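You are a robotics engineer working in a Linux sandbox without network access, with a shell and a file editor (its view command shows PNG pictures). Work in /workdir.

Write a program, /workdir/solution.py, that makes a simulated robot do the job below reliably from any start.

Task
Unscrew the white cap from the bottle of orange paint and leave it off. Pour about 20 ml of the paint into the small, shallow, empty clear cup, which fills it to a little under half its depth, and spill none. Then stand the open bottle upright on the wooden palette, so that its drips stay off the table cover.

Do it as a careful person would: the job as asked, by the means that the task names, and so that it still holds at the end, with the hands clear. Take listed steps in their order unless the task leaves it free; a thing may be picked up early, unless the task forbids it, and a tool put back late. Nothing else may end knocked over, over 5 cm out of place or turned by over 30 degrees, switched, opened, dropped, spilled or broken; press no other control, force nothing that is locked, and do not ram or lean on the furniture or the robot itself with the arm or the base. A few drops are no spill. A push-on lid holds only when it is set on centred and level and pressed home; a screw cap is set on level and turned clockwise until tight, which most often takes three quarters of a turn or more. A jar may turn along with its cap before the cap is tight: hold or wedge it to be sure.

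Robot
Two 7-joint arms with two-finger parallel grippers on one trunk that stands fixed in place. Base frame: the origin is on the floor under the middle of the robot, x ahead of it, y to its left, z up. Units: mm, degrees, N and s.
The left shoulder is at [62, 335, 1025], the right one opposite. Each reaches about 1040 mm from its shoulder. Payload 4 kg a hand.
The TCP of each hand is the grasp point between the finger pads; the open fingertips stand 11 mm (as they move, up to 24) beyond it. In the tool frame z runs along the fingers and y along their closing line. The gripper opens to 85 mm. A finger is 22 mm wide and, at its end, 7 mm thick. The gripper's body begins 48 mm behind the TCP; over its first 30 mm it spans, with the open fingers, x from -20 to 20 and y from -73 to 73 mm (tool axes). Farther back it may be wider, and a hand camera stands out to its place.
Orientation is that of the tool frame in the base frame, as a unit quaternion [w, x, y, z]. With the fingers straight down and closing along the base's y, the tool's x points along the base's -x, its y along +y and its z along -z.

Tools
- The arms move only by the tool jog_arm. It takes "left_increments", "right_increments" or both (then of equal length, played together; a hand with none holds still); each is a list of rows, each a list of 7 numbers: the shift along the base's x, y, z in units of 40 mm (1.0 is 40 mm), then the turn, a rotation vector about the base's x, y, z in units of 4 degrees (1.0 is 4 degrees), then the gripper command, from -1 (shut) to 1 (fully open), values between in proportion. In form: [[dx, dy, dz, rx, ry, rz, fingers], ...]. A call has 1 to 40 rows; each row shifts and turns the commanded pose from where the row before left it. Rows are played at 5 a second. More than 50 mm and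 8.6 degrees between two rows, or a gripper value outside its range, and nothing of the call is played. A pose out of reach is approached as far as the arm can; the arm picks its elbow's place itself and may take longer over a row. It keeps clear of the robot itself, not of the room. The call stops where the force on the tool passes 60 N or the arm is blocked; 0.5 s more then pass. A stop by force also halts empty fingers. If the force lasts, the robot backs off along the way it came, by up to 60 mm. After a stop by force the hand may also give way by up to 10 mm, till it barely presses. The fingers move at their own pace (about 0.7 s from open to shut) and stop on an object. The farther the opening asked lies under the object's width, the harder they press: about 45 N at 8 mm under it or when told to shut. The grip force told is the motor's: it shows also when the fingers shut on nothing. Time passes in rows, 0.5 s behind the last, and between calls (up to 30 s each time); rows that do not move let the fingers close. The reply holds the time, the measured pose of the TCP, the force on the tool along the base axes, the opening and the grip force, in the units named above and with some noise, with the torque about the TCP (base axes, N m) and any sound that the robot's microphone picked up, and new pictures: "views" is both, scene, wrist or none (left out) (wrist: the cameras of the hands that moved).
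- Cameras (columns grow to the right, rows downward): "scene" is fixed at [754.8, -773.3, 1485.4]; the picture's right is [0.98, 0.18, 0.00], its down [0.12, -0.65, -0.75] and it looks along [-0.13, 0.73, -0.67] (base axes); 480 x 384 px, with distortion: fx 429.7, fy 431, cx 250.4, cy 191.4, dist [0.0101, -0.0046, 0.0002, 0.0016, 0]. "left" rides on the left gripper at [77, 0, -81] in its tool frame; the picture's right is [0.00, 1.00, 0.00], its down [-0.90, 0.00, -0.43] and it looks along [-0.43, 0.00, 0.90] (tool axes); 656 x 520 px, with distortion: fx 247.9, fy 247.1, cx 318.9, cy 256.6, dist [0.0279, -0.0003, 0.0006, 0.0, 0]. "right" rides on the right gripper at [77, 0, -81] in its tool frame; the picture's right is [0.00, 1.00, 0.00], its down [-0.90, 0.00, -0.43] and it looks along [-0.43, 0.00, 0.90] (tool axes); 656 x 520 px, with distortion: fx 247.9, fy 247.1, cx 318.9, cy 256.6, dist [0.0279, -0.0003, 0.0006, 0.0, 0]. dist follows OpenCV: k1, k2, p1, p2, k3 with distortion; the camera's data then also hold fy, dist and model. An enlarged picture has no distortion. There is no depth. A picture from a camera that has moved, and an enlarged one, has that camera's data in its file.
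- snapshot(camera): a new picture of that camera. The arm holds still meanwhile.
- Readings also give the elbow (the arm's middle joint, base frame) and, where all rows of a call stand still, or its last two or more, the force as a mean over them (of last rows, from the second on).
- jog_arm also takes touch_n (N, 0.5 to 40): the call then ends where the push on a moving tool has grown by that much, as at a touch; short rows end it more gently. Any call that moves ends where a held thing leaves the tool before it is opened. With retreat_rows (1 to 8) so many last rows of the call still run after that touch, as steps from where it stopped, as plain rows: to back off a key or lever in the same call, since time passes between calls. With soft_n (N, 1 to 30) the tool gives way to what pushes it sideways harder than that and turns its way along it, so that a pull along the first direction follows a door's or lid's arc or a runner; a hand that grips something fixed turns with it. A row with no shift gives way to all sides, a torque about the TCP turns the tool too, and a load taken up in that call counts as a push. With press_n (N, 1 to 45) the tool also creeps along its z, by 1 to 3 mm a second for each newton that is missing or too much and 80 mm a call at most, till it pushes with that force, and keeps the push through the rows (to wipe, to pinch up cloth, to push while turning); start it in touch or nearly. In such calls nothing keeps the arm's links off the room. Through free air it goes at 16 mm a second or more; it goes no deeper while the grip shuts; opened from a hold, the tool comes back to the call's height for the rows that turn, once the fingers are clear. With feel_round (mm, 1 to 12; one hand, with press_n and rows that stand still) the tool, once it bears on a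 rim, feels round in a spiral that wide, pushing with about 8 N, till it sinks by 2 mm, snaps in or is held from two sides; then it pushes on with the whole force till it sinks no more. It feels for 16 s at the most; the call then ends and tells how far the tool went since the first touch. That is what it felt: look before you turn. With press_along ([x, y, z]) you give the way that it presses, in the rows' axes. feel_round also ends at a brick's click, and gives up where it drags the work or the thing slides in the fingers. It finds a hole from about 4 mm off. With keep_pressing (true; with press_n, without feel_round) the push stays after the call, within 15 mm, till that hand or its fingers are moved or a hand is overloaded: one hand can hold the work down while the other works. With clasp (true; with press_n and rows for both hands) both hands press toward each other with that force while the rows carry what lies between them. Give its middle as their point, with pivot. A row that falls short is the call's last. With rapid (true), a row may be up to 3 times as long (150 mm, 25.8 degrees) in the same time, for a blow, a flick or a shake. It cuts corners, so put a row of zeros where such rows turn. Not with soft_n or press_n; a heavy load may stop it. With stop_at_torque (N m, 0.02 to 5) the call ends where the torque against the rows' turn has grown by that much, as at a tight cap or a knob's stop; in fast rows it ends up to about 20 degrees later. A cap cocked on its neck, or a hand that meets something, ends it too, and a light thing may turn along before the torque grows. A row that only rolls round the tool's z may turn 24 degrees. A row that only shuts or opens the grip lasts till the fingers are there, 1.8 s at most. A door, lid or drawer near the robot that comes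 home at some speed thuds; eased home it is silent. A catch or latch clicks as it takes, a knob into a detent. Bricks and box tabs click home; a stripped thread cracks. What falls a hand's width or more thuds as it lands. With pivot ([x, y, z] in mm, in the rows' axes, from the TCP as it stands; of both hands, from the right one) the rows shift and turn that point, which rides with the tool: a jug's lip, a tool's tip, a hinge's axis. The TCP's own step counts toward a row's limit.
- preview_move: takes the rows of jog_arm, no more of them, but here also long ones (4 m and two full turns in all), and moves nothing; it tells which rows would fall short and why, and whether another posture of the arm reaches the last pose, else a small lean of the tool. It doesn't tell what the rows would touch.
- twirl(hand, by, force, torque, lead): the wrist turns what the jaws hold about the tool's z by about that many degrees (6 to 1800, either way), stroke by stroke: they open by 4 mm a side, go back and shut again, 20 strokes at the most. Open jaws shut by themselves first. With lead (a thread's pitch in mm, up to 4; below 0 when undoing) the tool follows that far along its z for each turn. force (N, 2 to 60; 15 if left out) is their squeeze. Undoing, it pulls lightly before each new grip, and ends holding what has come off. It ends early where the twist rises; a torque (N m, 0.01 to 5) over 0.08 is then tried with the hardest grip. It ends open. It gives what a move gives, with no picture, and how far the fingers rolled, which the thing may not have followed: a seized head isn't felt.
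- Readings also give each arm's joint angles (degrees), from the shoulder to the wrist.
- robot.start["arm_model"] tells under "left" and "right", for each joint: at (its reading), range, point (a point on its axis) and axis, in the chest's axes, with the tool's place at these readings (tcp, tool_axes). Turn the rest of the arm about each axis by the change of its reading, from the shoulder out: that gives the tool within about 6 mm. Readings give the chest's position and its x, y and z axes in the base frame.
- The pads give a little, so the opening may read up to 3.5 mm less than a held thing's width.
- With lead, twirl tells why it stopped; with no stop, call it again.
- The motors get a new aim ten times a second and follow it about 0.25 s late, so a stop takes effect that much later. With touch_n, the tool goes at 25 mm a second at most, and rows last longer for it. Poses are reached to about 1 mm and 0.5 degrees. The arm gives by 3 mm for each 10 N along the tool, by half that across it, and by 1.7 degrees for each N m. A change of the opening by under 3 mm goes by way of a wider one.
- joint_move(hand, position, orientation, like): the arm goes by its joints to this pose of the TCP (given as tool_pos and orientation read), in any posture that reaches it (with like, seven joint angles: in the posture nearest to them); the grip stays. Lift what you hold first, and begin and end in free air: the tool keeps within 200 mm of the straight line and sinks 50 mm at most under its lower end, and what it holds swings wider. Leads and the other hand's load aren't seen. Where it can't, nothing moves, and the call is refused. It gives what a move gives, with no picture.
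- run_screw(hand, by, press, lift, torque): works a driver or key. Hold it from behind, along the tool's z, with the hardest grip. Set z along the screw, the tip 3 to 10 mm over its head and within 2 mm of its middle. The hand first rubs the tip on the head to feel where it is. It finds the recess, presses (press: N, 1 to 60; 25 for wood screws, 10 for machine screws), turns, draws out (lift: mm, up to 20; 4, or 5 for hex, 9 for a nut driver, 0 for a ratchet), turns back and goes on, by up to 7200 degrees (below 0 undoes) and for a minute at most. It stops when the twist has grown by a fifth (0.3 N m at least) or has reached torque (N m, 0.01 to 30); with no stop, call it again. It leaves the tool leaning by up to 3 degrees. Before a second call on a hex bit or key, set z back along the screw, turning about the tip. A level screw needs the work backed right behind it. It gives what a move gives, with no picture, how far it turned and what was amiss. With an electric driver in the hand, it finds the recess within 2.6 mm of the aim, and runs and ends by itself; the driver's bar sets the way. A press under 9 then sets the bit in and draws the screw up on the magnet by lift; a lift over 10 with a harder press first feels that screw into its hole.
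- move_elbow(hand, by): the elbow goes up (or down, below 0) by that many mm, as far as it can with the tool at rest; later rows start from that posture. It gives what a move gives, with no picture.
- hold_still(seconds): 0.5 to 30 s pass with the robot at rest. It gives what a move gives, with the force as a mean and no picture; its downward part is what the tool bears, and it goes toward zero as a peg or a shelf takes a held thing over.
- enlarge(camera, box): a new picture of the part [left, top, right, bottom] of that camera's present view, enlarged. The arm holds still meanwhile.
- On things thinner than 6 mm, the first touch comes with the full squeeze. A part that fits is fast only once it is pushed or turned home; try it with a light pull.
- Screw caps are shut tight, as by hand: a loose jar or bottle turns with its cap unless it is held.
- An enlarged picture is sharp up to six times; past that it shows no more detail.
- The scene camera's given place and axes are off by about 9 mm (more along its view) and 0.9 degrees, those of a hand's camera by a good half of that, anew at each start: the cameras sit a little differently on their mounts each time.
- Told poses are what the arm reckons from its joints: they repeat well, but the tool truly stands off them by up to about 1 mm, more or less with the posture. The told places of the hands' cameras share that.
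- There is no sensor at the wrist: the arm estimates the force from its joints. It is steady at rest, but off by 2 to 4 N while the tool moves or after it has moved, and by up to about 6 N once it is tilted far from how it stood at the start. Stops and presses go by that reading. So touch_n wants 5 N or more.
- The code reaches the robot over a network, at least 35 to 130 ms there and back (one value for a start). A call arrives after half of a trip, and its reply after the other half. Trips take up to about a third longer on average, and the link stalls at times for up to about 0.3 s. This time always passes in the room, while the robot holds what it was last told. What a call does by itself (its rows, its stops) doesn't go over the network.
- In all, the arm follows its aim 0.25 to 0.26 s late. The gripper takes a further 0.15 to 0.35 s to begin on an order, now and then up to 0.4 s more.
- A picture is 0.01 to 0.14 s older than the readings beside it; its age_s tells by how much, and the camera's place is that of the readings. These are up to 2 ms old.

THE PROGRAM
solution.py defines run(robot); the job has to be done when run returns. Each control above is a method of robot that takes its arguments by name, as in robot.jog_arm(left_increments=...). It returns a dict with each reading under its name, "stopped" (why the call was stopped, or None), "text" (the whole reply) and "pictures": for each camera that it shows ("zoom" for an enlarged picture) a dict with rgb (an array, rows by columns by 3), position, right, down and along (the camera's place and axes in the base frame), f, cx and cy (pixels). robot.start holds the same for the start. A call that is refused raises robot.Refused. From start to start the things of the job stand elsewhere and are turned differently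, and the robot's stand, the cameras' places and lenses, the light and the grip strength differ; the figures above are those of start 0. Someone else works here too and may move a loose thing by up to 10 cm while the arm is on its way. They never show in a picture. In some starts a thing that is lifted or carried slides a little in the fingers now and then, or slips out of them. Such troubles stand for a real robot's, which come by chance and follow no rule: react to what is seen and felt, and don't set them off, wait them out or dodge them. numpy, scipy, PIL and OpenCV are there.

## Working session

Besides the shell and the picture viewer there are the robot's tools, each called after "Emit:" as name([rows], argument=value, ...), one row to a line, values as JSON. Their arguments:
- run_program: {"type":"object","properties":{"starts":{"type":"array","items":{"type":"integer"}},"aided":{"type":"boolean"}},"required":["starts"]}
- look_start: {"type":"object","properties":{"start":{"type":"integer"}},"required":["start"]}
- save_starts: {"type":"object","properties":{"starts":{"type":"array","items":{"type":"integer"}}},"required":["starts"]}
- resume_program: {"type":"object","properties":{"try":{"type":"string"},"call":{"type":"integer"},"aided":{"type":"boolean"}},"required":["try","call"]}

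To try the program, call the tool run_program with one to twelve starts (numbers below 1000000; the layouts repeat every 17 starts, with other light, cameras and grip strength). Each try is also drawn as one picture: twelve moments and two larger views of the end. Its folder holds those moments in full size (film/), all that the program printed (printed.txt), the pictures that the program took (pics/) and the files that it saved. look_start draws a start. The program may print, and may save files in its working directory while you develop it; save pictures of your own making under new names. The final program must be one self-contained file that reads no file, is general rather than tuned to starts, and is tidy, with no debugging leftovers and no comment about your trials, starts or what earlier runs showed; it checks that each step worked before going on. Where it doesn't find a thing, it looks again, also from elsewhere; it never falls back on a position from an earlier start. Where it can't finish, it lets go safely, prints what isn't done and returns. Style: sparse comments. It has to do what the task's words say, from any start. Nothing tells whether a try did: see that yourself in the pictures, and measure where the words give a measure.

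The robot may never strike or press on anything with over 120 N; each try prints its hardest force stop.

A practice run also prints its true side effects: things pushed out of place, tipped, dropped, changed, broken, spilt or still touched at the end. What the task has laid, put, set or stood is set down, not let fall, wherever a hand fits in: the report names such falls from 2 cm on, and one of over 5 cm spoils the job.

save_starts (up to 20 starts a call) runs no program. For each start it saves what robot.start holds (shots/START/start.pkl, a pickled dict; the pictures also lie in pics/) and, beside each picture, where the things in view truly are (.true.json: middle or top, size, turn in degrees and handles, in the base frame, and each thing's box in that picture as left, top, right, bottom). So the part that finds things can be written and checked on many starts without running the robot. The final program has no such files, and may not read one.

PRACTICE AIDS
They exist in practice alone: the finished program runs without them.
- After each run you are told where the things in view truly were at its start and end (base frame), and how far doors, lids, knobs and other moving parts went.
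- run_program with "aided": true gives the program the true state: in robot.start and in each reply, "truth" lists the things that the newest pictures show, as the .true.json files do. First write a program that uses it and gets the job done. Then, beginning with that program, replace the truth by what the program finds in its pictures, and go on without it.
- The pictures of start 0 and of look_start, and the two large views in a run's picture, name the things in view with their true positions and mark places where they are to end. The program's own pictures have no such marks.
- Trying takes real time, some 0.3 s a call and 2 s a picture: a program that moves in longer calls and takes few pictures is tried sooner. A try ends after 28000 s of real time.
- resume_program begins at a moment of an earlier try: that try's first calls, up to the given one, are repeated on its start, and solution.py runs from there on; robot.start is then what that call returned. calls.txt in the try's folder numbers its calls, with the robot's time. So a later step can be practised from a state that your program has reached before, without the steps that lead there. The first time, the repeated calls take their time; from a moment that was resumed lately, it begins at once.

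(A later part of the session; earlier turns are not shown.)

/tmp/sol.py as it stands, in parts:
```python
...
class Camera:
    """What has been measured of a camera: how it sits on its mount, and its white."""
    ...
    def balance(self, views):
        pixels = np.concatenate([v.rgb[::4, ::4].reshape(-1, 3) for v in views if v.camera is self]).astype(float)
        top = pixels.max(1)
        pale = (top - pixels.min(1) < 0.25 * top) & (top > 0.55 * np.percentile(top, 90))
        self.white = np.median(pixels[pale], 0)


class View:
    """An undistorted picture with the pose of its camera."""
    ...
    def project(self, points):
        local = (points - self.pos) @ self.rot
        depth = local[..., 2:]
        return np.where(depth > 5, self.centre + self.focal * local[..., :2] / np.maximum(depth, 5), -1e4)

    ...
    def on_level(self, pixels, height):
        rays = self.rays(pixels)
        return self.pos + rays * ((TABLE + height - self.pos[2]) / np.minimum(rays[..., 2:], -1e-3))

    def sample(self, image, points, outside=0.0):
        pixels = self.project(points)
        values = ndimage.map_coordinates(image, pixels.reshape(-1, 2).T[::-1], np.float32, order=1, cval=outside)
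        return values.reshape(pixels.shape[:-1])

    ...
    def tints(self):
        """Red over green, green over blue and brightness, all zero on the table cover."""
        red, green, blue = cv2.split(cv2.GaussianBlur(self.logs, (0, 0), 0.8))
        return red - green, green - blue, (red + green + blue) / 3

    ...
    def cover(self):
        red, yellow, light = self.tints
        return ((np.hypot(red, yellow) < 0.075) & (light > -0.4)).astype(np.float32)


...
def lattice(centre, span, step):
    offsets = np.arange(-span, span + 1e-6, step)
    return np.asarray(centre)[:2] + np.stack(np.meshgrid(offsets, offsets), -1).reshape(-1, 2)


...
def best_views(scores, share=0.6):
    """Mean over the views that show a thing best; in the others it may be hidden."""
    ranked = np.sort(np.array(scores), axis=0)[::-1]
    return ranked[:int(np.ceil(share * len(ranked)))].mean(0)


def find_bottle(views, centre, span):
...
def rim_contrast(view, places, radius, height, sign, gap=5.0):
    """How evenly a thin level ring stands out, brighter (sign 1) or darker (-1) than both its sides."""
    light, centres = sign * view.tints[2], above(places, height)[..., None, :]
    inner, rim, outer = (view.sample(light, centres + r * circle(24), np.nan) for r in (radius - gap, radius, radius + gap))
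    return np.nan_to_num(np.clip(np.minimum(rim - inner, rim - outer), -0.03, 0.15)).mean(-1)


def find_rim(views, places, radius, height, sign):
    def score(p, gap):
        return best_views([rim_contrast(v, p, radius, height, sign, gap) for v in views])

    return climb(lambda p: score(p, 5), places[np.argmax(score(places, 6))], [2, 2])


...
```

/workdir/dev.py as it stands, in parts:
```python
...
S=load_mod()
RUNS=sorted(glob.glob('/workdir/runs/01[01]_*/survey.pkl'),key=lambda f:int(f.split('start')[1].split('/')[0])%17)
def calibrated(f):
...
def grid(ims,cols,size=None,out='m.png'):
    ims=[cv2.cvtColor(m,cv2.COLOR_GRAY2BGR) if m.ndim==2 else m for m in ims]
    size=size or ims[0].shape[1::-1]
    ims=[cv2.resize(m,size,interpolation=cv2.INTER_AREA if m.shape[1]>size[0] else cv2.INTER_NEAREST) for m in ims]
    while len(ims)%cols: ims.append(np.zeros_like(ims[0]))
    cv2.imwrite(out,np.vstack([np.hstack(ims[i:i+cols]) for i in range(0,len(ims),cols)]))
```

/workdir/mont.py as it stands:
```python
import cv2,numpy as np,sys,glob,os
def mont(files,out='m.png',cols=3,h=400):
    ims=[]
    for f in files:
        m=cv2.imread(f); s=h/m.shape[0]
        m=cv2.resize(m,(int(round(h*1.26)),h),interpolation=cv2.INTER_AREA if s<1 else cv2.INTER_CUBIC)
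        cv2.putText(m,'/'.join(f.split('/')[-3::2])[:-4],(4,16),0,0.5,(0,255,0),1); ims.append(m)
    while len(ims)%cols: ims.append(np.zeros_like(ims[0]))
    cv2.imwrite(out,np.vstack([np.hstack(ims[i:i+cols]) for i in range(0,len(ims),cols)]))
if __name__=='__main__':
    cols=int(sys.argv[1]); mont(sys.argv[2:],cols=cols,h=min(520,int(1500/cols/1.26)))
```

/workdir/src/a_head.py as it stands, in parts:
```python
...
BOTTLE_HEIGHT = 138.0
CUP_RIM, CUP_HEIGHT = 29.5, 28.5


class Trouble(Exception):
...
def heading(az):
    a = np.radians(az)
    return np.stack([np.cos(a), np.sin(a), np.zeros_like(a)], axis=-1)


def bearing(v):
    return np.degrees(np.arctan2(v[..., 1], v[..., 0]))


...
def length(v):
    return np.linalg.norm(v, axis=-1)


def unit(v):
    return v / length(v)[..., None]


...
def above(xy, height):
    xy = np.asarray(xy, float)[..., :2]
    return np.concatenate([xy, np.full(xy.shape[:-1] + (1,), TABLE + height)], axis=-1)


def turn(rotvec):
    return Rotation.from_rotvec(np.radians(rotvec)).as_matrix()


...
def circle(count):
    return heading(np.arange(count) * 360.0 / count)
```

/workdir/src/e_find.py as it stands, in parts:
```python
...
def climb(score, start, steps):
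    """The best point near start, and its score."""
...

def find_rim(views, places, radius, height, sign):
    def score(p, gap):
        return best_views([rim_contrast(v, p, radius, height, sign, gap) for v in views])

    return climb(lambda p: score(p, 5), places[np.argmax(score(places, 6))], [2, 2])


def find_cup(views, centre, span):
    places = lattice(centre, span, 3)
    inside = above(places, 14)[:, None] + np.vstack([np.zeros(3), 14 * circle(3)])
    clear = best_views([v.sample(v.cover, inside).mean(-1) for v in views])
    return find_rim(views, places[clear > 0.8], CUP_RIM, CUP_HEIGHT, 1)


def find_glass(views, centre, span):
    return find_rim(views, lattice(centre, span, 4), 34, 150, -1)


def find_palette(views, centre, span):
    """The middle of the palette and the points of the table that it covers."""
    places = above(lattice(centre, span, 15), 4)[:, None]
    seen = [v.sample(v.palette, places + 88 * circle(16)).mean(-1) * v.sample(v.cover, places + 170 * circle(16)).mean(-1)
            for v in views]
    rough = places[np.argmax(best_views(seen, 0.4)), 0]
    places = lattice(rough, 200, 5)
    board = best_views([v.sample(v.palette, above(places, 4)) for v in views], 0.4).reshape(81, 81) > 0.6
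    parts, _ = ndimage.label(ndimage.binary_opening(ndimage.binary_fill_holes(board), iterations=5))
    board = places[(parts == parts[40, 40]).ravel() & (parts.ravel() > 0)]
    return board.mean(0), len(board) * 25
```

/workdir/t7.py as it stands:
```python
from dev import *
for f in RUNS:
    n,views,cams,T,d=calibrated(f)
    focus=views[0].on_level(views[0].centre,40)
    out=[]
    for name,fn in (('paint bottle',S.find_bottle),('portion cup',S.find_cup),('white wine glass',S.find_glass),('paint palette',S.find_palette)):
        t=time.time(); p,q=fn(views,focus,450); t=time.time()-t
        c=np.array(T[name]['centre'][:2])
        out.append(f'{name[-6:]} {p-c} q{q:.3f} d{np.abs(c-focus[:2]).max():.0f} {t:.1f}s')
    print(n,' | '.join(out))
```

```bash
cd /workdir && cat > t8.py <<'E'
from dev import *
np.set_printoptions(precision=2)
for f in RUNS:
    n,views,cams,T,d=calibrated(f)
    out=[]
    c=np.array(T['portion cup']['centre'][:2]); g=np.array(T['white wine glass']['centre'][:2]); b=np.array(T['paint bottle']['centre'][:2])
    focus=views[0].on_level(views[0].centre,40)
    P=S.lattice(focus,450,3); 
    inside = S.above(P, 14)[:, None] + np.vstack([np.zeros(3), 14 * S.circle(3)])
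    clear = S.best_views([v.sample(v.cover, inside).mean(-1) for v in views])
    P=P[(S.length(P-c)>15)&(clear>0.8)]
    p,q=S.find_rim(views,P,29.5,28.5,1)
    P=S.lattice(focus,450,4); P=P[S.length(P-g)>20]; p2,q2=S.find_rim(views,P,34,150,-1)
    print(n,f'2nd cup {q:.3f} at {S.length(p-c):.0f}; 2nd glass {q2:.3f} at {S.length(p2-g):.0f}')
    s=''
    for v in views:
        t=S.rim_contrast(v,S.lattice(c,4,1),29.5,28.5,1).max()
        P=S.lattice(c,140,3); P=P[S.length(P-c)>15]; u=S.rim_contrast(v,P,29.5,28.5,1).max()
        s+=f' {v.camera.name[0]}{t*1000:.0f}/{u*1000:.0f}'
    print('   cup',s); s=''
    for v in views:
        t=S.rim_contrast(v,S.lattice(g,4,1),34,150,-1).max()
        P=S.lattice(g,140,3); P=P[S.length(P-g)>15]; u=S.rim_contrast(v,P,34,150,-1).max()
        s+=f' {v.camera.name[0]}{t*1000:.0f}/{u*1000:.0f}'
    print('   gls',s); s=''
    for v in views:
        p,q=S.find_bottle([v],b+[30,-20],140)
        s+=f' {v.camera.name[0]}{S.length(p-b):.0f}mm/{q:.2f}'
    print('   bot',s)
E
python3 t8.py
```

```text
17 2nd cup 0.005 at 58; 2nd glass 0.010 at 67
   cup  s50/17 l90/23 r40/18 l138/23 l126/15 l122/12 r135/16 r116/27 r125/36
   gls  s1/13 l66/25 r0/31 l117/23 l107/31 l77/25 r130/28 r56/26 r0/12
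   bot  s4mm/0.51 l3mm/0.59 r2mm/0.27 l2mm/0.51 l5mm/0.67 l3mm/0.64 r2mm/0.50 r2mm/0.64 r0mm/0.59
1 2nd cup 0.009 at 57; 2nd glass 0.005 at 351
   cup  s31/11 l90/15 r135/18 l113/28 l125/21 l109/13 r135/11 r133/12 r110/9
   gls  s-2/10 l50/33 r0/32 l107/31 l116/39 l89/24 r140/34 r63/29 r0/33
   bot  s3mm/0.63 l1mm/0.58 r162mm/0.07 l3mm/0.49 l4mm/0.66 l3mm/0.60 r4mm/0.60 r3mm/0.78 r3mm/0.72
2 2nd cup 0.009 at 58; 2nd glass 0.010 at 66
   cup  s17/6 l116/23 r131/11 l124/16 l137/21 l119/22 r134/14 r145/12 r121/14
   gls  s16/12 l67/31 r80/30 l104/26 l107/33 l103/26 r143/32 r80/28 r0/13
   bot  s6mm/0.43 l3mm/0.21 r2mm/0.67 l5mm/0.45 l4mm/0.50 l3mm/0.48 r6mm/0.61 r4mm/0.67 r5mm/0.64
3 2nd cup 0.003 at 60; 2nd glass 0.009 at 474
   cup  s36/2 l78/9 r122/12 l96/11 l99/18 l94/18 r127/18 r122/9 r81/12
   gls  s5/17 l38/32 r0/33 l116/19 l126/44 l95/33 r116/31 r23/24 r0/9
   bot  s5mm/0.64 l6mm/0.23 r4mm/0.48 l7mm/0.35 l3mm/0.45 l1mm/0.41 r7mm/0.56 r5mm/0.61 r6mm/0.58
4 2nd cup 0.010 at 58; 2nd glass 0.010 at 474
   cup  s-12/2 l144/22 r138/20 l112/36 l141/29 l102/19 r4/36 r133/28 r103/23
   gls  s15/12 l122/38 r113/29 l106/35 l107/39 l128/26 r145/29 r88/30 r0/28
   bot  s6mm/0.46 l1mm/0.46 r1mm/0.49 l1mm/0.77 l3mm/0.47 l3mm/0.50 r6mm/0.61 r3mm/0.51 r4mm/0.52
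5 2nd cup 0.006 at 59; 2nd glass 0.008 at 449
   cup  s34/12 l104/6 r32/6 l99/10 l79/6 l87/11 r98/10 r125/11 r115/9
   gls  s14/16 l82/37 r0/30 l97/25 l98/31 l95/26 r142/38 r76/28 r0/29
   bot  s5mm/0.47 l182mm/0.05 r10mm/0.36 l5mm/0.53 l4mm/0.66 l4mm/0.61 r4mm/0.49 r3mm/0.64 r4mm/0.49
6 2nd cup 0.005 at 58; 2nd glass 0.006 at 282
   cup  s91/19 l92/7 r75/18 l91/9 l126/19 l72/12 r111/11 r103/8 r90/11
   gls  s1/28 l39/33 r66/23 l78/23 l92/31 l86/23 r121/29 r83/27 r0/26
   bot  s4mm/0.71 l4mm/0.45 r1mm/0.57 l4mm/0.41 l1mm/0.52 l2mm/0.49 r2mm/0.63 r3mm/0.58 r5mm/0.55
24 2nd cup 0.008 at 58; 2nd glass 0.012 at 486
   cup  s70/10 l122/13 r100/8 l147/12 l106/10 l64/15 r150/11 r150/21 r144/11
   gls  s34/14 l2/28 r71/24 l102/28 l83/39 l109/59 r117/27 r133/28 r138/27
   bot  s6mm/0.46 l3mm/0.58 r4mm/0.55 l5mm/0.47 l2mm/0.56 l3mm/0.55 r2mm/0.84 r6mm/0.73 r7mm/0.46
8 2nd cup 0.007 at 57; 2nd glass 0.009 at 501
   cup  s37/14 l77/11 r-7/6 l87/10 l102/14 l86/14 r94/10 r98/9 r90/16
   gls  s10/15 l41/42 r98/23 l102/20 l91/34 l92/22 r134/32 r48/35 r0/19
   bot  s2mm/0.51 l1mm/0.57 r1mm/0.53 l2mm/0.47 l3mm/0.65 l4mm/0.57 r4mm/0.45 r3mm/0.60 r3mm/0.53
9 2nd cup 0.006 at 58; 2nd glass 0.008 at 530
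   cup  s70/8 l81/8 r72/8 l63/6 l93/10 l57/4 r84/7 r80/11 r82/9
   gls  s32/32 l49/31 r31/29 l118/27 l117/42 l82/20 r102/27 r41/31 r0/5
   bot  s5mm/0.53 l6mm/0.58 r4mm/0.52 l4mm/0.51 l7mm/0.61 l4mm/0.58 r5mm/0.48 r7mm/0.60 r5mm/0.50
10 2nd cup 0.073 at 455; 2nd glass 0.010 at 361
   cup  s44/3 l148/38 r99/10 l131/32 l148/40 l142/29 r105/15 r44/25 r93/9
   gls  s18/10 l9/24 r40/22 l103/27 l118/35 l126/51 r90/25 r136/29 r123/26
   bot  s6mm/0.54 l8mm/0.30 r3mm/0.35 l2mm/0.44 l2mm/0.55 l4mm/0.31 r4mm/0.31 r4mm/0.53 r5mm/0.63
11 2nd cup 0.004 at 424; 2nd glass 0.006 at 495
   cup  s59/17 l98/9 r86/37 l99/13 l106/11 l98/8 r85/11 r82/25 r89/15
   gls  s6/20 l-3/24 r48/26 l95/35 l52/36 l122/39 r109/26 r99/30 r126/27
   bot  s6mm/0.55 l5mm/0.59 r1mm/0.34 l4mm/0.50 l4mm/0.64 l4mm/0.39 r3mm/0.44 r2mm/0.43 r4mm/0.41
12 2nd cup 0.009 at 439; 2nd glass 0.012 at 64
   cup  s32/6 l107/10 r95/9 l91/8 l101/8 l95/7 r116/9 r148/14 r105/8
   gls  s31/18 l40/27 r25/31 l70/24 l46/32 l82/31 r99/29 r118/25 r124/33
   bot  s3mm/0.42 l2mm/0.71 r1mm/0.45 l2mm/0.61 l4mm/0.75 l3mm/0.59 r4mm/0.57 r4mm/0.44 r4mm/0.40
13 2nd cup 0.010 at 58; 2nd glass 0.010 at 22
   cup  s55/11 l105/9 r117/12 l99/12 l129/13 l90/14 r122/11 r118/14 r94/12
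   gls  s26/25 l84/34 r-3/32 l108/32 l99/32 l107/26 r149/37 r82/36 r0/21
   bot  s2mm/0.55 l4mm/0.55 r3mm/0.31 l6mm/0.43 l5mm/0.59 l6mm/0.62 r5mm/0.39 r3mm/0.57 r2mm/0.50
14 2nd cup 0.009 at 58; 2nd glass 0.014 at 347
   cup  s15/7 l123/14 r98/10 l93/10 l132/14 l92/12 r82/9 r118/10 r81/9
   gls  s22/13 l113/21 r49/30 l135/26 l85/31 l125/32 r132/36 r43/26 r0/9
   bot  s3mm/0.46 l3mm/0.40 r2mm/0.58 l4mm/0.59 l6mm/0.80 l3mm/0.75 r4mm/0.44 r3mm/0.61 r4mm/0.55
32 2nd cup 0.004 at 57; 2nd glass 0.012 at 437
   cup  s46/16 l15/11 r67/26 l139/18 l1/11 l97/22 r140/18 r130/21 r125/24
   gls  s10/27 l101/45 r51/37 l105/36 l105/35 l75/28 r142/43 r71/28 r0/11
   bot  s9mm/0.55 l4mm/0.72 r55mm/0.23 l5mm/0.61 l4mm/0.71 l4mm/0.58 r5mm/0.43 r5mm/0.61 r5mm/0.56
16 2nd cup 0.005 at 58; 2nd glass 0.013 at 38
   cup  s18/7 l92/8 r70/5 l84/16 l118/17 l65/10 r88/7 r89/15 r77/9
   gls  s7/16 l45/25 r53/23 l84/25 l108/40 l97/33 r135/29 r49/25 r0/8
   bot  s7mm/0.58 l2mm/0.24 r2mm/0.37 l5mm/0.33 l1mm/0.45 l4mm/0.39 r7mm/0.34 r2mm/0.45 r3mm/0.47
```

```bash
cd /workdir && cat > t9.py <<'E'
from dev import *
ims=[]
for i in (10,11,7):
    n,views,cams,T,d=calibrated(RUNS[i])
    c=np.array(T['portion cup']['centre'][:2])
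    g=np.array(T['white wine glass']['centre'][:2])
    p=g+np.array([903-594,40+242.]) 
    P=S.lattice(p,100,3)
    p,q=S.find_rim(views,P,29.5,28.5,1); print(p-g,q,[ (k,t['centre']) for k,t in T.items() if S.length(np.array(t['centre'][:2])-p)<20])
    for q in (c,p):
        for v in views[3:7]:
            u=v.project(S.above(q,15))
            ims.append(cv2.resize(cv2.getRectSubPix(v.rgb[...,::-1].copy(),(70,70),tuple(map(float,u))),(210,210),interpolation=cv2.INTER_CUBIC))
grid(ims,8)
E
python3 t9.py
```

```text
[303.4 245.9] 0.07302799820899963 []
[305.3 244.5] 0.05888130143284798 []
[302.8 243. ] 0.0938347801566124 []
```

View /workdir/m.png

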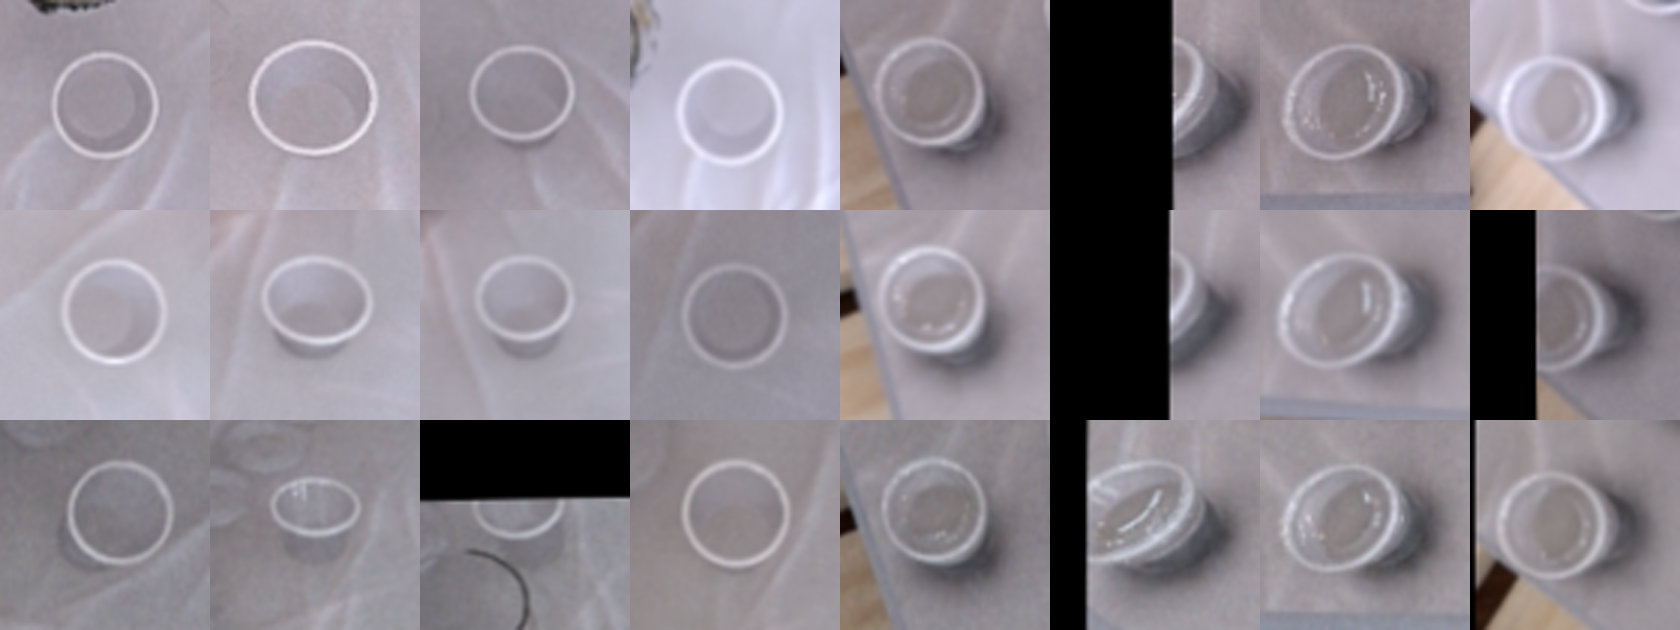

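```bash
cd /workdir && cat > t10.py <<'E'
from dev import *
for f in RUNS:
    n,views,cams,T,d=calibrated(f)
    c=np.array(T['portion cup']['centre'][:2])
    g=np.array(T['white wine glass']['centre'][:2])
    o=np.array([303.5,245.]) if n%17 in (7,10,11,12) else (S.turn([0,0,45])@[303.5,245,0])[:2]
    s=''
    for q in (c,g+o):
        sh=[np.median(v.sample(v.tints[2],S.above(q,0)+48*S.circle(12),np.nan))-np.percentile(v.sample(v.tints[2],S.above(q,0)+23*S.circle(12),np.nan),20) for v in views]
        s+=' | '+' '.join(f'{x*100:.0f}' for x in sh)
    print(n,s)
E
python3 t10.py
```

```text
17  | 11 8 55 8 10 11 10 8 8 | 38 52 nan 53 nan 1 nan 55 nan
1  | 11 10 12 10 11 10 12 13 11 | 58 44 nan 54 nan 2 nan 56 nan
2  | 11 7 9 14 10 10 11 13 12 | 35 48 nan 59 nan -1 nan 61 nan
3  | 10 8 11 9 7 11 9 11 10 | 116 39 nan 36 nan -1 nan 49 nan
4  | 10 11 12 15 14 11 89 8 9 | 49 53 nan 56 nan 33 nan 44 nan
5  | 10 8 119 10 9 7 9 8 5 | 21 47 nan 41 nan 3 nan nan nan
6  | 12 11 9 9 11 4 10 10 10 | 43 54 nan 48 nan 27 nan 55 nan
24  | 8 13 10 10 11 10 9 13 2 | 33 48 30 51 54 60 47 52 51
8  | 19 10 56 11 12 11 8 9 10 | 32 49 nan 46 nan -0 nan 44 nan
9  | 15 9 10 9 10 12 8 10 10 | 36 45 nan 43 nan 47 nan 38 nan
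10  | 9 7 7 12 9 10 8 9 7 | 30 34 46 44 nan 50 43 44 34
11  | 10 9 8 11 13 10 12 7 9 | 30 27 34 45 nan 52 43 36 40
12  | 12 10 7 10 12 11 12 10 12 | 18 45 1 48 nan 55 49 57 49
13  | 19 10 10 13 11 11 9 11 10 | 50 43 nan 55 nan 25 nan 55 nan
14  | 7 10 9 14 10 13 10 8 9 | 46 38 nan 41 nan 1 nan 43 nan
32  | 8 9 6 9 -21 10 13 9 12 | 27 45 nan 50 nan 58 nan 44 nan
16  | 14 11 11 11 11 12 10 9 10 | 33 47 nan 50 nan 2 nan 46 nan
```

```bash
cd /workdir && python3 - <<'E'
s=open('src/e_find.py').read()
a=s.index("def find_rim(");b=s.index("def find_palette(")
s=s[:a]+'''def find_rim(views, places, radius, height, sign):
    def score(p, gap):
        return best_views([rim_contrast(v, p, radius, height, sign, gap) for v in views])

    return climb(lambda p: score(p, 5), places[np.argmax(score(places, 6))], [2, 2])


def find_cup(views, centre, span):
    """The clear cup: a bright rim with no shadow at its foot, as filled and lidded cups have."""
    places = lattice(centre, span, 3.5)
    foot = above(places, 0)[:, None]
    clear = [np.median(v.sample(v.tints[2], foot + 48 * circle(5), -9), -1)
             - v.sample(v.tints[2], foot + 23 * circle(6), -99).min(-1) < 0.25 for v in views]
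    return find_rim(views, np.vstack([places[best_views(clear) > 0.7], places[:1]]), CUP_RIM, CUP_HEIGHT, 1)


def find_glass(views, centre, span):
    return find_rim(views, lattice(centre, span, 4), 34, 150, -1)


'''+s[b:]
s=s.replace('''    """The middle of the palette and the points of the table that it covers."""
''','''    """A board with the table cover all round it; its quality is how well its area agrees."""
''')
s=s.replace('''    board = places[(parts == parts[40, 40]).ravel() & (parts.ravel() > 0)]
    return board.mean(0), len(board) * 25
''','''    board = places[(parts == parts[40, 40]).ravel()]
    return board.mean(0), 1 - abs(len(board) * 25 / PALETTE_AREA - 1)
''')
open('src/e_find.py','w').write(s)
s=open('src/a_head.py').read()
s=s.replace("CUP_RIM, CUP_HEIGHT = 29.5, 28.5\n","CUP_RIM, CUP_HEIGHT = 29.5, 28.5\nPALETTE_AREA = 48000.0\n")
open('src/a_head.py','w').write(s)
E
cat > t11.py <<'E'
from dev import *
from scipy import ndimage
def carve(views,focus,palette):
    step=5; P=S.lattice(focus,600,step); N=int(np.sqrt(len(P)))
    flat=[]
    for v in views:
        ys,xs=np.indices(v.cover.shape)
        onb=S.length(v.on_level(np.stack([xs,ys],-1),4)[...,:2]-palette)<160
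        board=ndimage.binary_closing(v.palette*onb>0,iterations=5)
        flat.append(ndimage.distance_transform_edt((v.cover>0)|ndimage.binary_dilation(board,iterations=2)).astype('f4'))
    st=np.array([v.sample(f,S.above(P,0),np.nan) for v,f in zip(views,flat)])
    top=(st>0).sum(0)>=np.maximum(3,0.7*np.isfinite(st).sum(0))
    lab,_=ndimage.label(ndimage.binary_opening(top.reshape(N,N),iterations=3))
    big=lab==np.bincount(lab.ravel())[1:].argmax()+1
    hull=cv2.fillConvexPoly(np.zeros((N,N),'u1'),cv2.convexHull(np.argwhere(big)[:,::-1].astype('i4')),1)
    H=np.zeros((N,N)); solid=hull>0
    for h in range(10,200,10):
        idx=np.flatnonzero(ndimage.binary_dilation(solid) if h>10 else solid)
        Q=S.above(P[idx],h)
        free=sum((v.sample(f,Q)*S.length(Q-v.pos)/v.focal[0]>2.5).astype(int) for v,f in zip(views,flat))
        solid=np.zeros(N*N,bool); solid[idx[free<1]]=True; solid=solid.reshape(N,N)&(hull>0)
        H[solid]=h
    return P,N,hull,H
ims=[]
for f in [RUNS[i] for i in (0,3,5,7,9,10,11,15)]:
    n,views,cams,T,d=calibrated(f)
    focus=views[0].on_level(views[0].centre,40)
    t=time.time()
    P,N,hull,H=carve(views,focus,np.array(T['paint palette']['centre'][:2])); print(time.time()-t)
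    st=np.array([np.stack([v.sample(v.rgb[...,k],S.above(P,0),np.nan) for k in (2,1,0)],-1) for v in views]); st[st.max(-1)<45]=np.nan
    m=np.nan_to_num(np.nanmedian(st,0)).astype('u1').reshape(N,N,3)
    m[hull==0]//=2
    col=cv2.applyColorMap((H/200*255).astype('u1'),cv2.COLORMAP_JET)
    m[H>0]=col[H>0]
    m=cv2.resize(m,None,fx=2,fy=2,interpolation=cv2.INTER_NEAREST)
    for k,t in T.items():
        q=(np.array(t['centre'][:2])-P[0])/2.5
        if t['size'][0]<100: cv2.circle(m,tuple(q.astype(int)),int(t['size'][0]/5),(255,255,255),1)
    ims.append(m[::-1].copy())
grid(ims,4)
E
python3 t11.py; python3 t7.py | cut -d'|' -f2,4
```

```text
0.636927604675293
0.5078170299530029
0.47583532333374023
0.4671504497528076
0.4839150905609131
 on cup [ 0.1 -0. ] q0.120 d167 2.5s | alette [-1.8  4.5] q0.991 d338 0.1s
 on cup [0.4 0.4] q0.121 d90 2.5s | alette [ 1.  -1.8] q0.994 d261 0.1s
 on cup [1.1 0.1] q0.130 d221 2.5s | alette [-0.3 -1.5] q0.999 d252 0.1s
 on cup [-0.1  2.7] q0.094 d249 2.5s | alette [-2.8  4.8] q0.981 d397 0.1s
 on cup [-0.1  0.9] q0.122 d190 2.4s | alette [ 0.3 -2.9] q0.992 d256 0.1s
 on cup [-1.  -0.7] q0.101 d77 2.4s | alette [-2.9 -0.9] q0.984 d171 0.1s
 on cup [-1.8  0.8] q0.099 d106 2.7s | alette [-2.5 -1.7] q0.997 d322 0.1s
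 on cup [-0.8  0.6] q0.124 d224 2.2s | alette [-1.8 -0.2] q0.976 d305 0.1s
 on cup [-0.1  1.7] q0.086 d111 2.8s | alette [-0.5  5.4] q0.994 d268 0.1s
 on cup [0.1 1.6] q0.075 d25 2.8s | alette [ 2.5 -2.6] q0.993 d308 0.1s
 on cup [0.5 1. ] q0.116 d171 2.3s | alette [ 0. -1.] q0.984 d297 0.1s
 on cup [-0.6 -0.1] q0.092 d64 2.1s | alette [0.7 4.9] q0.996 d236 0.1s
 on cup [0.9 0.3] q0.110 d88 2.5s | alette [0.6 0.7] q0.970 d316 0.1s
 on cup [ 0.5 -0.6] q0.108 d109 2.9s | alette [ 1.2 -1.8] q0.995 d333 0.1s
 on cup [0.3 0.5] q0.101 d42 2.4s | alette [-1.6  3.7] q0.983 d203 0.1s
 on cup [-0.3  0.9] q0.099 d201 3.0s | alette [-1.3 -1.8] q0.987 d233 0.1s
 on cup [-0.3 -0.1] q0.085 d75 2.9s | alette [-0.3 -2.5] q1.000 d249 0.1sTraceback (most recent call last):
  File "/workdir/t11.py", line 38, in <module>
    if t['size'][0]<100: cv2.circle(m,tuple(q.astype(int)),int(t['size'][0]/5),(255,255,255),1)
       ~^^^^^^^^
KeyError: 'size'
```

View /workdir/m.png

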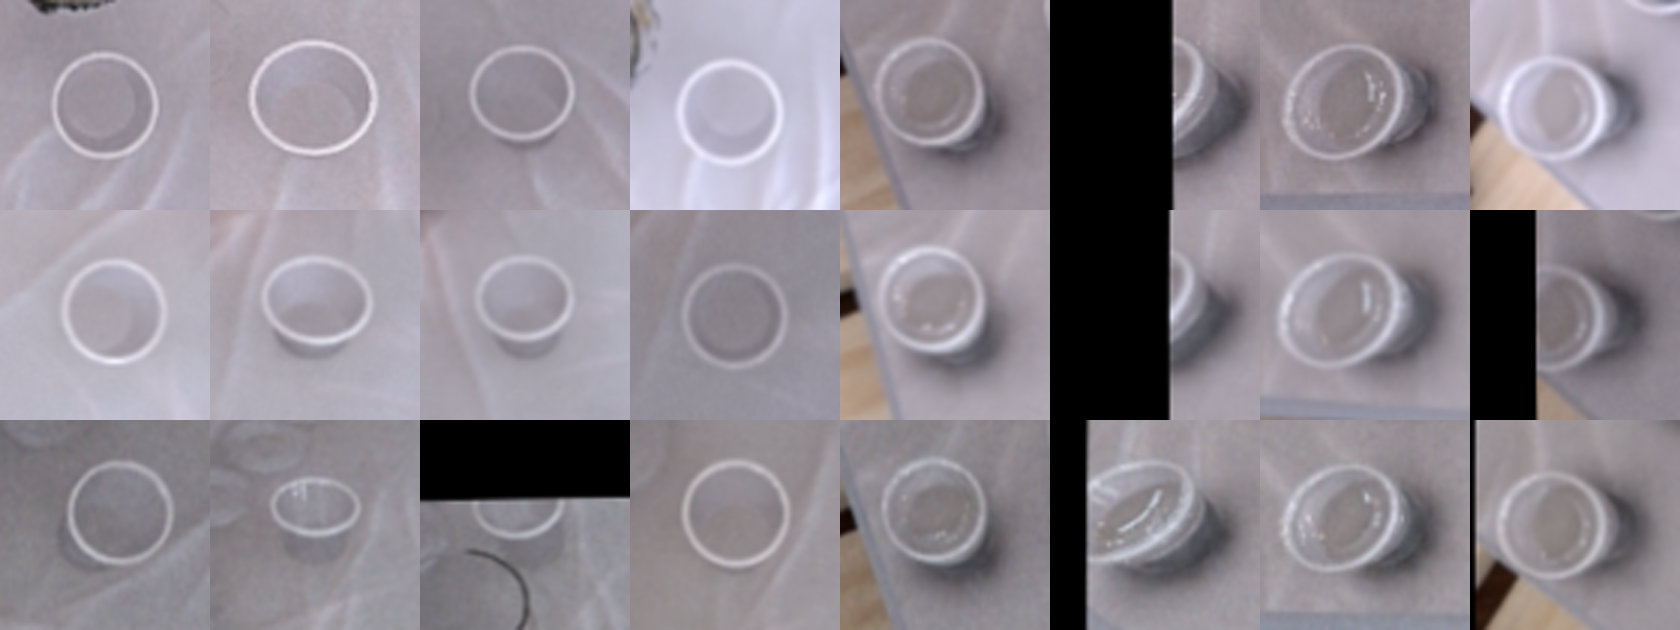

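```bash
cd /workdir && sed -i "s/if t\['size'\]\[0\]<100:/if t.get('size',[999])[0]<100:/" t11.py && python3 t11.py >/dev/null
```

```text
(no output)
```

View /workdir/m.png

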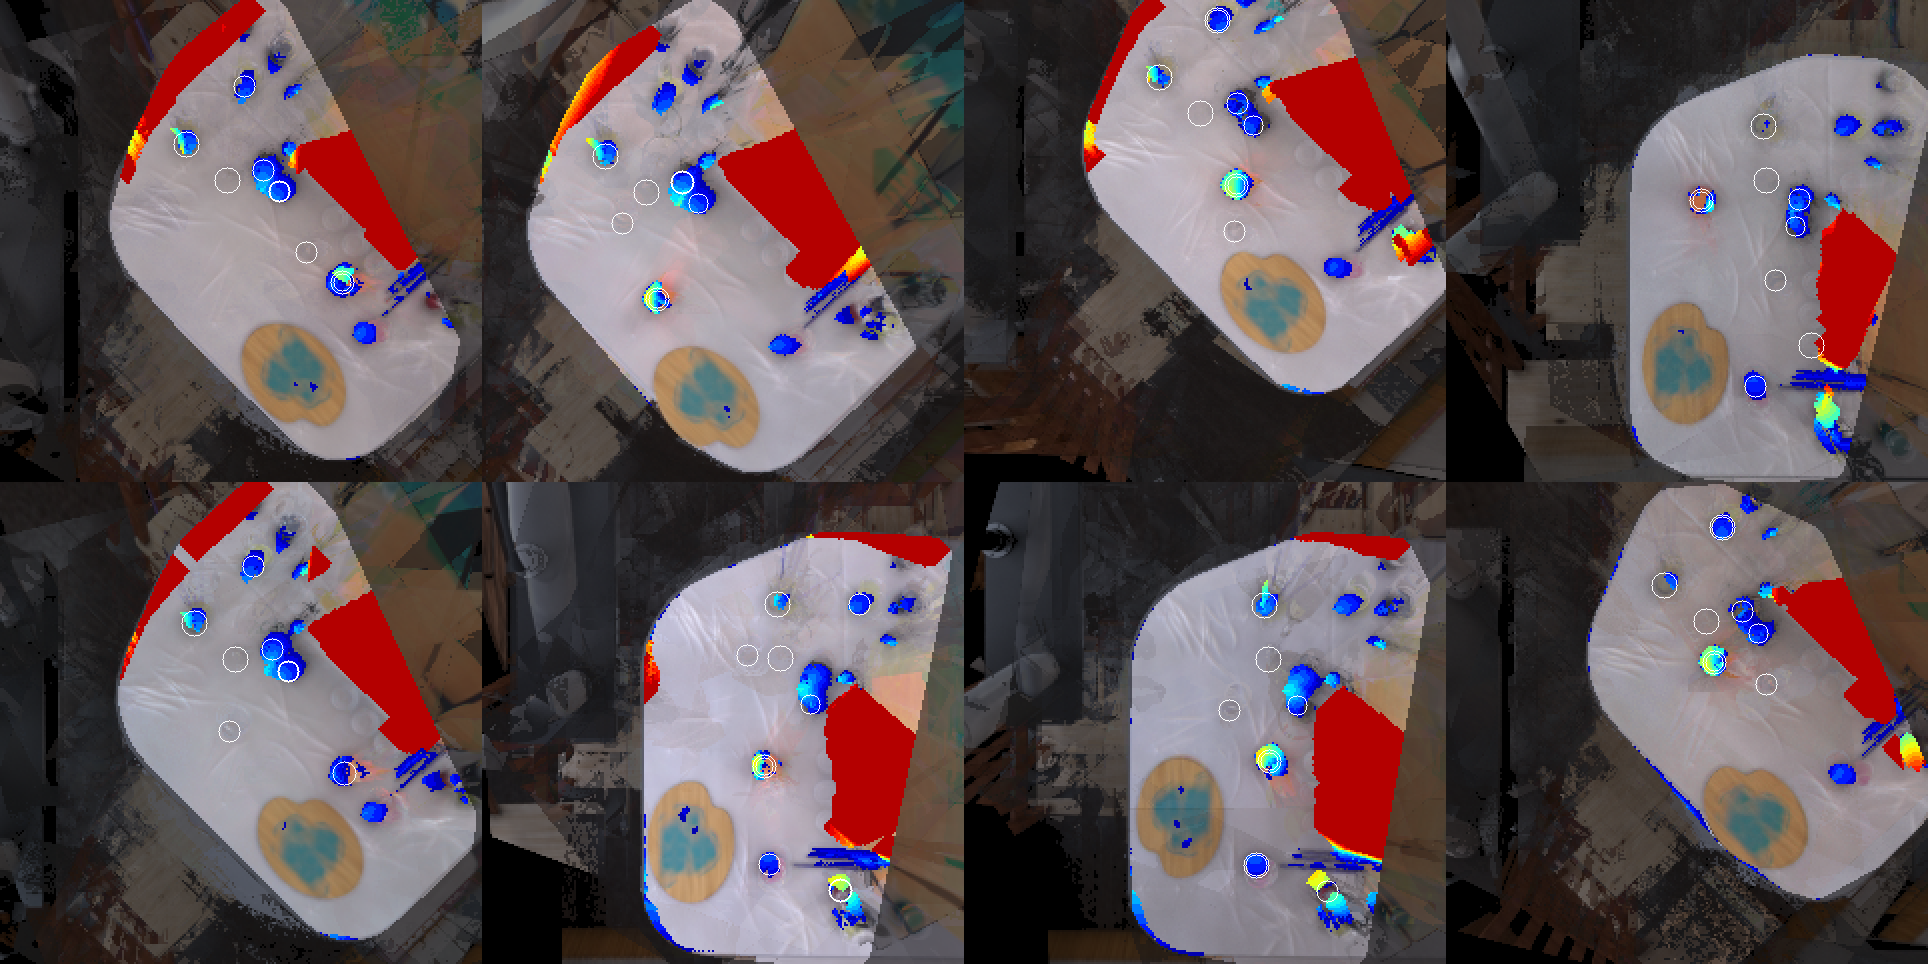

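```bash
cd /workdir && python3 mont.py 4 runs/007_start19/pics/{045,090,095,099,101,104,106,108,110,113,115,117}_zoom.png; cat runs/007_start19/calls.txt | tail -42
```

```text
60 73.7 s enlarge
61 74.7 s jog_arm
62 74.8 s enlarge
63 75.9 s jog_arm
64 76.0 s enlarge
65 77.2 s jog_arm
66 77.3 s enlarge
67 78.5 s jog_arm
68 78.5 s enlarge
69 79.7 s jog_arm
70 79.8 s enlarge
71 80.8 s jog_arm
72 80.8 s enlarge
73 82.0 s jog_arm
74 82.1 s enlarge
75 83.3 s jog_arm
76 83.3 s enlarge
77 84.3 s jog_arm
78 84.4 s enlarge
79 85.4 s jog_arm
80 85.4 s enlarge
81 86.4 s jog_arm
82 86.5 s enlarge
83 87.7 s jog_arm
84 87.7 s enlarge
85 88.7 s jog_arm
86 88.8 s enlarge
87 90.0 s jog_arm
88 90.0 s enlarge
89 91.6 s hold_still
90 91.7 s enlarge
91 93.2 s hold_still
92 93.3 s enlarge
93 94.9 s hold_still
94 94.9 s enlarge
95 96.5 s hold_still
96 96.6 s enlarge
97 98.1 s hold_still
98 98.2 s enlarge
99 99.8 s hold_still
100 99.8 s enlarge
101 99.9 s snapshot
```

View /workdir/m.png

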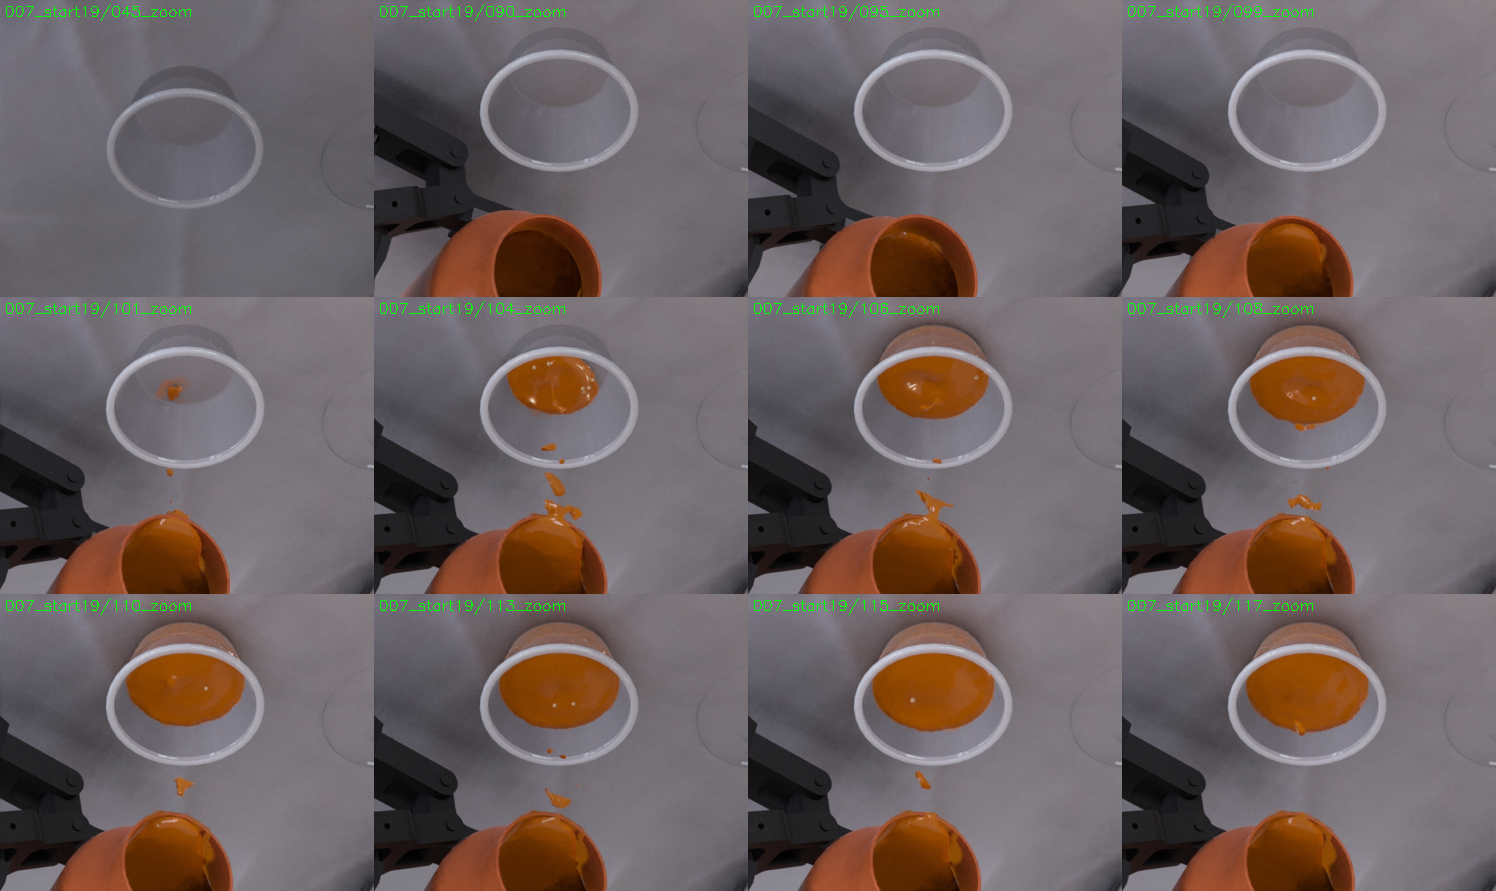

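```bash
cd /workdir && cat > t12.py <<'E'
from dev import *
import json
from scipy import optimize
np.set_printoptions(precision=2)
cam=S.Camera('left')
def pic(f):
    p=json.load(open(f+'.json')); p['rgb']=cv2.imread(f+'.png')[...,::-1]; return S.View(p,cam)
D='runs/007_start19/pics/'
v=pic(D+'099_zoom'); cam.balance([v]); print(cam.white)
c0=v.on_level([325,195],28.5)
def rim(x):
    P=S.above(x[:2],x[2]); L=v.tints[2]
    return (v.sample(L,P+29.5*S.circle(120))-0.5*v.sample(L,P+27*S.circle(120))-0.5*v.sample(L,P+32*S.circle(120))).mean()
x,q=S.climb(rim,[*c0[:2],28.5],[1,1,3]); print('rim',x,q)
C=S.above(x[:2],x[2]); dz=x[2]-28.5
print([round(float(v.sample(v.tints[2],C+r*S.circle(120)).mean()),2) for r in np.arange(26,33,0.5)])
away=S.bearing(C-v.pos)
print('elev',np.degrees(np.arcsin(S.unit(v.pos-C)[2])),S.length(v.pos-C))
im=v.rgb[...,::-1].copy()
im=np.clip((im.astype('f4')-90)*3,0,255).astype('u1')
def edge(view,F,r,h,a0,a1,g=0.5):
    d=S.heading(away+np.linspace(a0,a1,80)); P=S.above(x[:2],h+dz)
    return (view.sample(F,P+(r-g)*d)-view.sample(F,P+(r+g)*d)).mean()
F=cv2.GaussianBlur(v.tints[1],(0,0),1.5)
y,q=S.climb(lambda y:edge(v,F,y[0],y[1],-80,80),[20,1],[1,1]); print('floor far',y,q)
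y2,q=S.climb(lambda y:-edge(v,v.tints[2],y[0],y[1],120,240),[20,0],[1,1]); print('foot near',y2,q)
for r,h in (y,y2,(29.5,28.5)):
    for p in v.project(S.above(x[:2],h+dz)+r*S.circle(40)): cv2.circle(im,tuple(p.round().astype(int)),1,(0,0,255),-1)
ims=[im]
for k in (106,108,110,113,115,117):
    w=pic(D+f'{k}_zoom')
    best=max((S.climb(lambda y:edge(w,w.orange,y[0],y[1],-85,85,0.6),[20.5+h*0.25,h],[1,1]) for h in (4,7,10,13,16)),key=lambda t:t[1])
    print(k,best)
im=w.rgb[...,::-1].copy(); r,h=best[0]
for p in v.project(S.above(x[:2],h+dz)+r*S.circle(40)): cv2.circle(im,tuple(p.round().astype(int)),1,(255,0,0),-1)
ims.append(im)
grid([cv2.resize(m[20:340,160:490],None,fx=2.5,fy=2.5,interpolation=cv2.INTER_CUBIC) for m in ims],2)
E
python3 t12.py
```

```text
[124. 118. 125.]
rim [560.92 138.02  34.92] 0.3899587094783783
[-0.04, -0.03, 0.03, 0.16, 0.25, 0.29, 0.33, 0.36, 0.37, 0.32, 0.19, 0.03, -0.08, -0.11]
elev 47.01793089985621 294.95204229450854
floor far [21.05  2.2 ] 0.011930359527468681
foot near [21.94  1.69] 0.10837464034557343
106 (array([22.91,  9.06]), np.float64(0.8832024335861206))
108 (array([23.49, 11.47]), np.float64(0.7607610821723938))
110 (array([24.02, 13.71]), np.float64(0.8119928240776062))
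113 (array([24.44, 15.03]), np.float64(0.8781038522720337))
115 (array([24.82, 16.05]), np.float64(0.8495925664901733))
117 (array([24.66, 16.63]), np.float64(0.7196933627128601))
```

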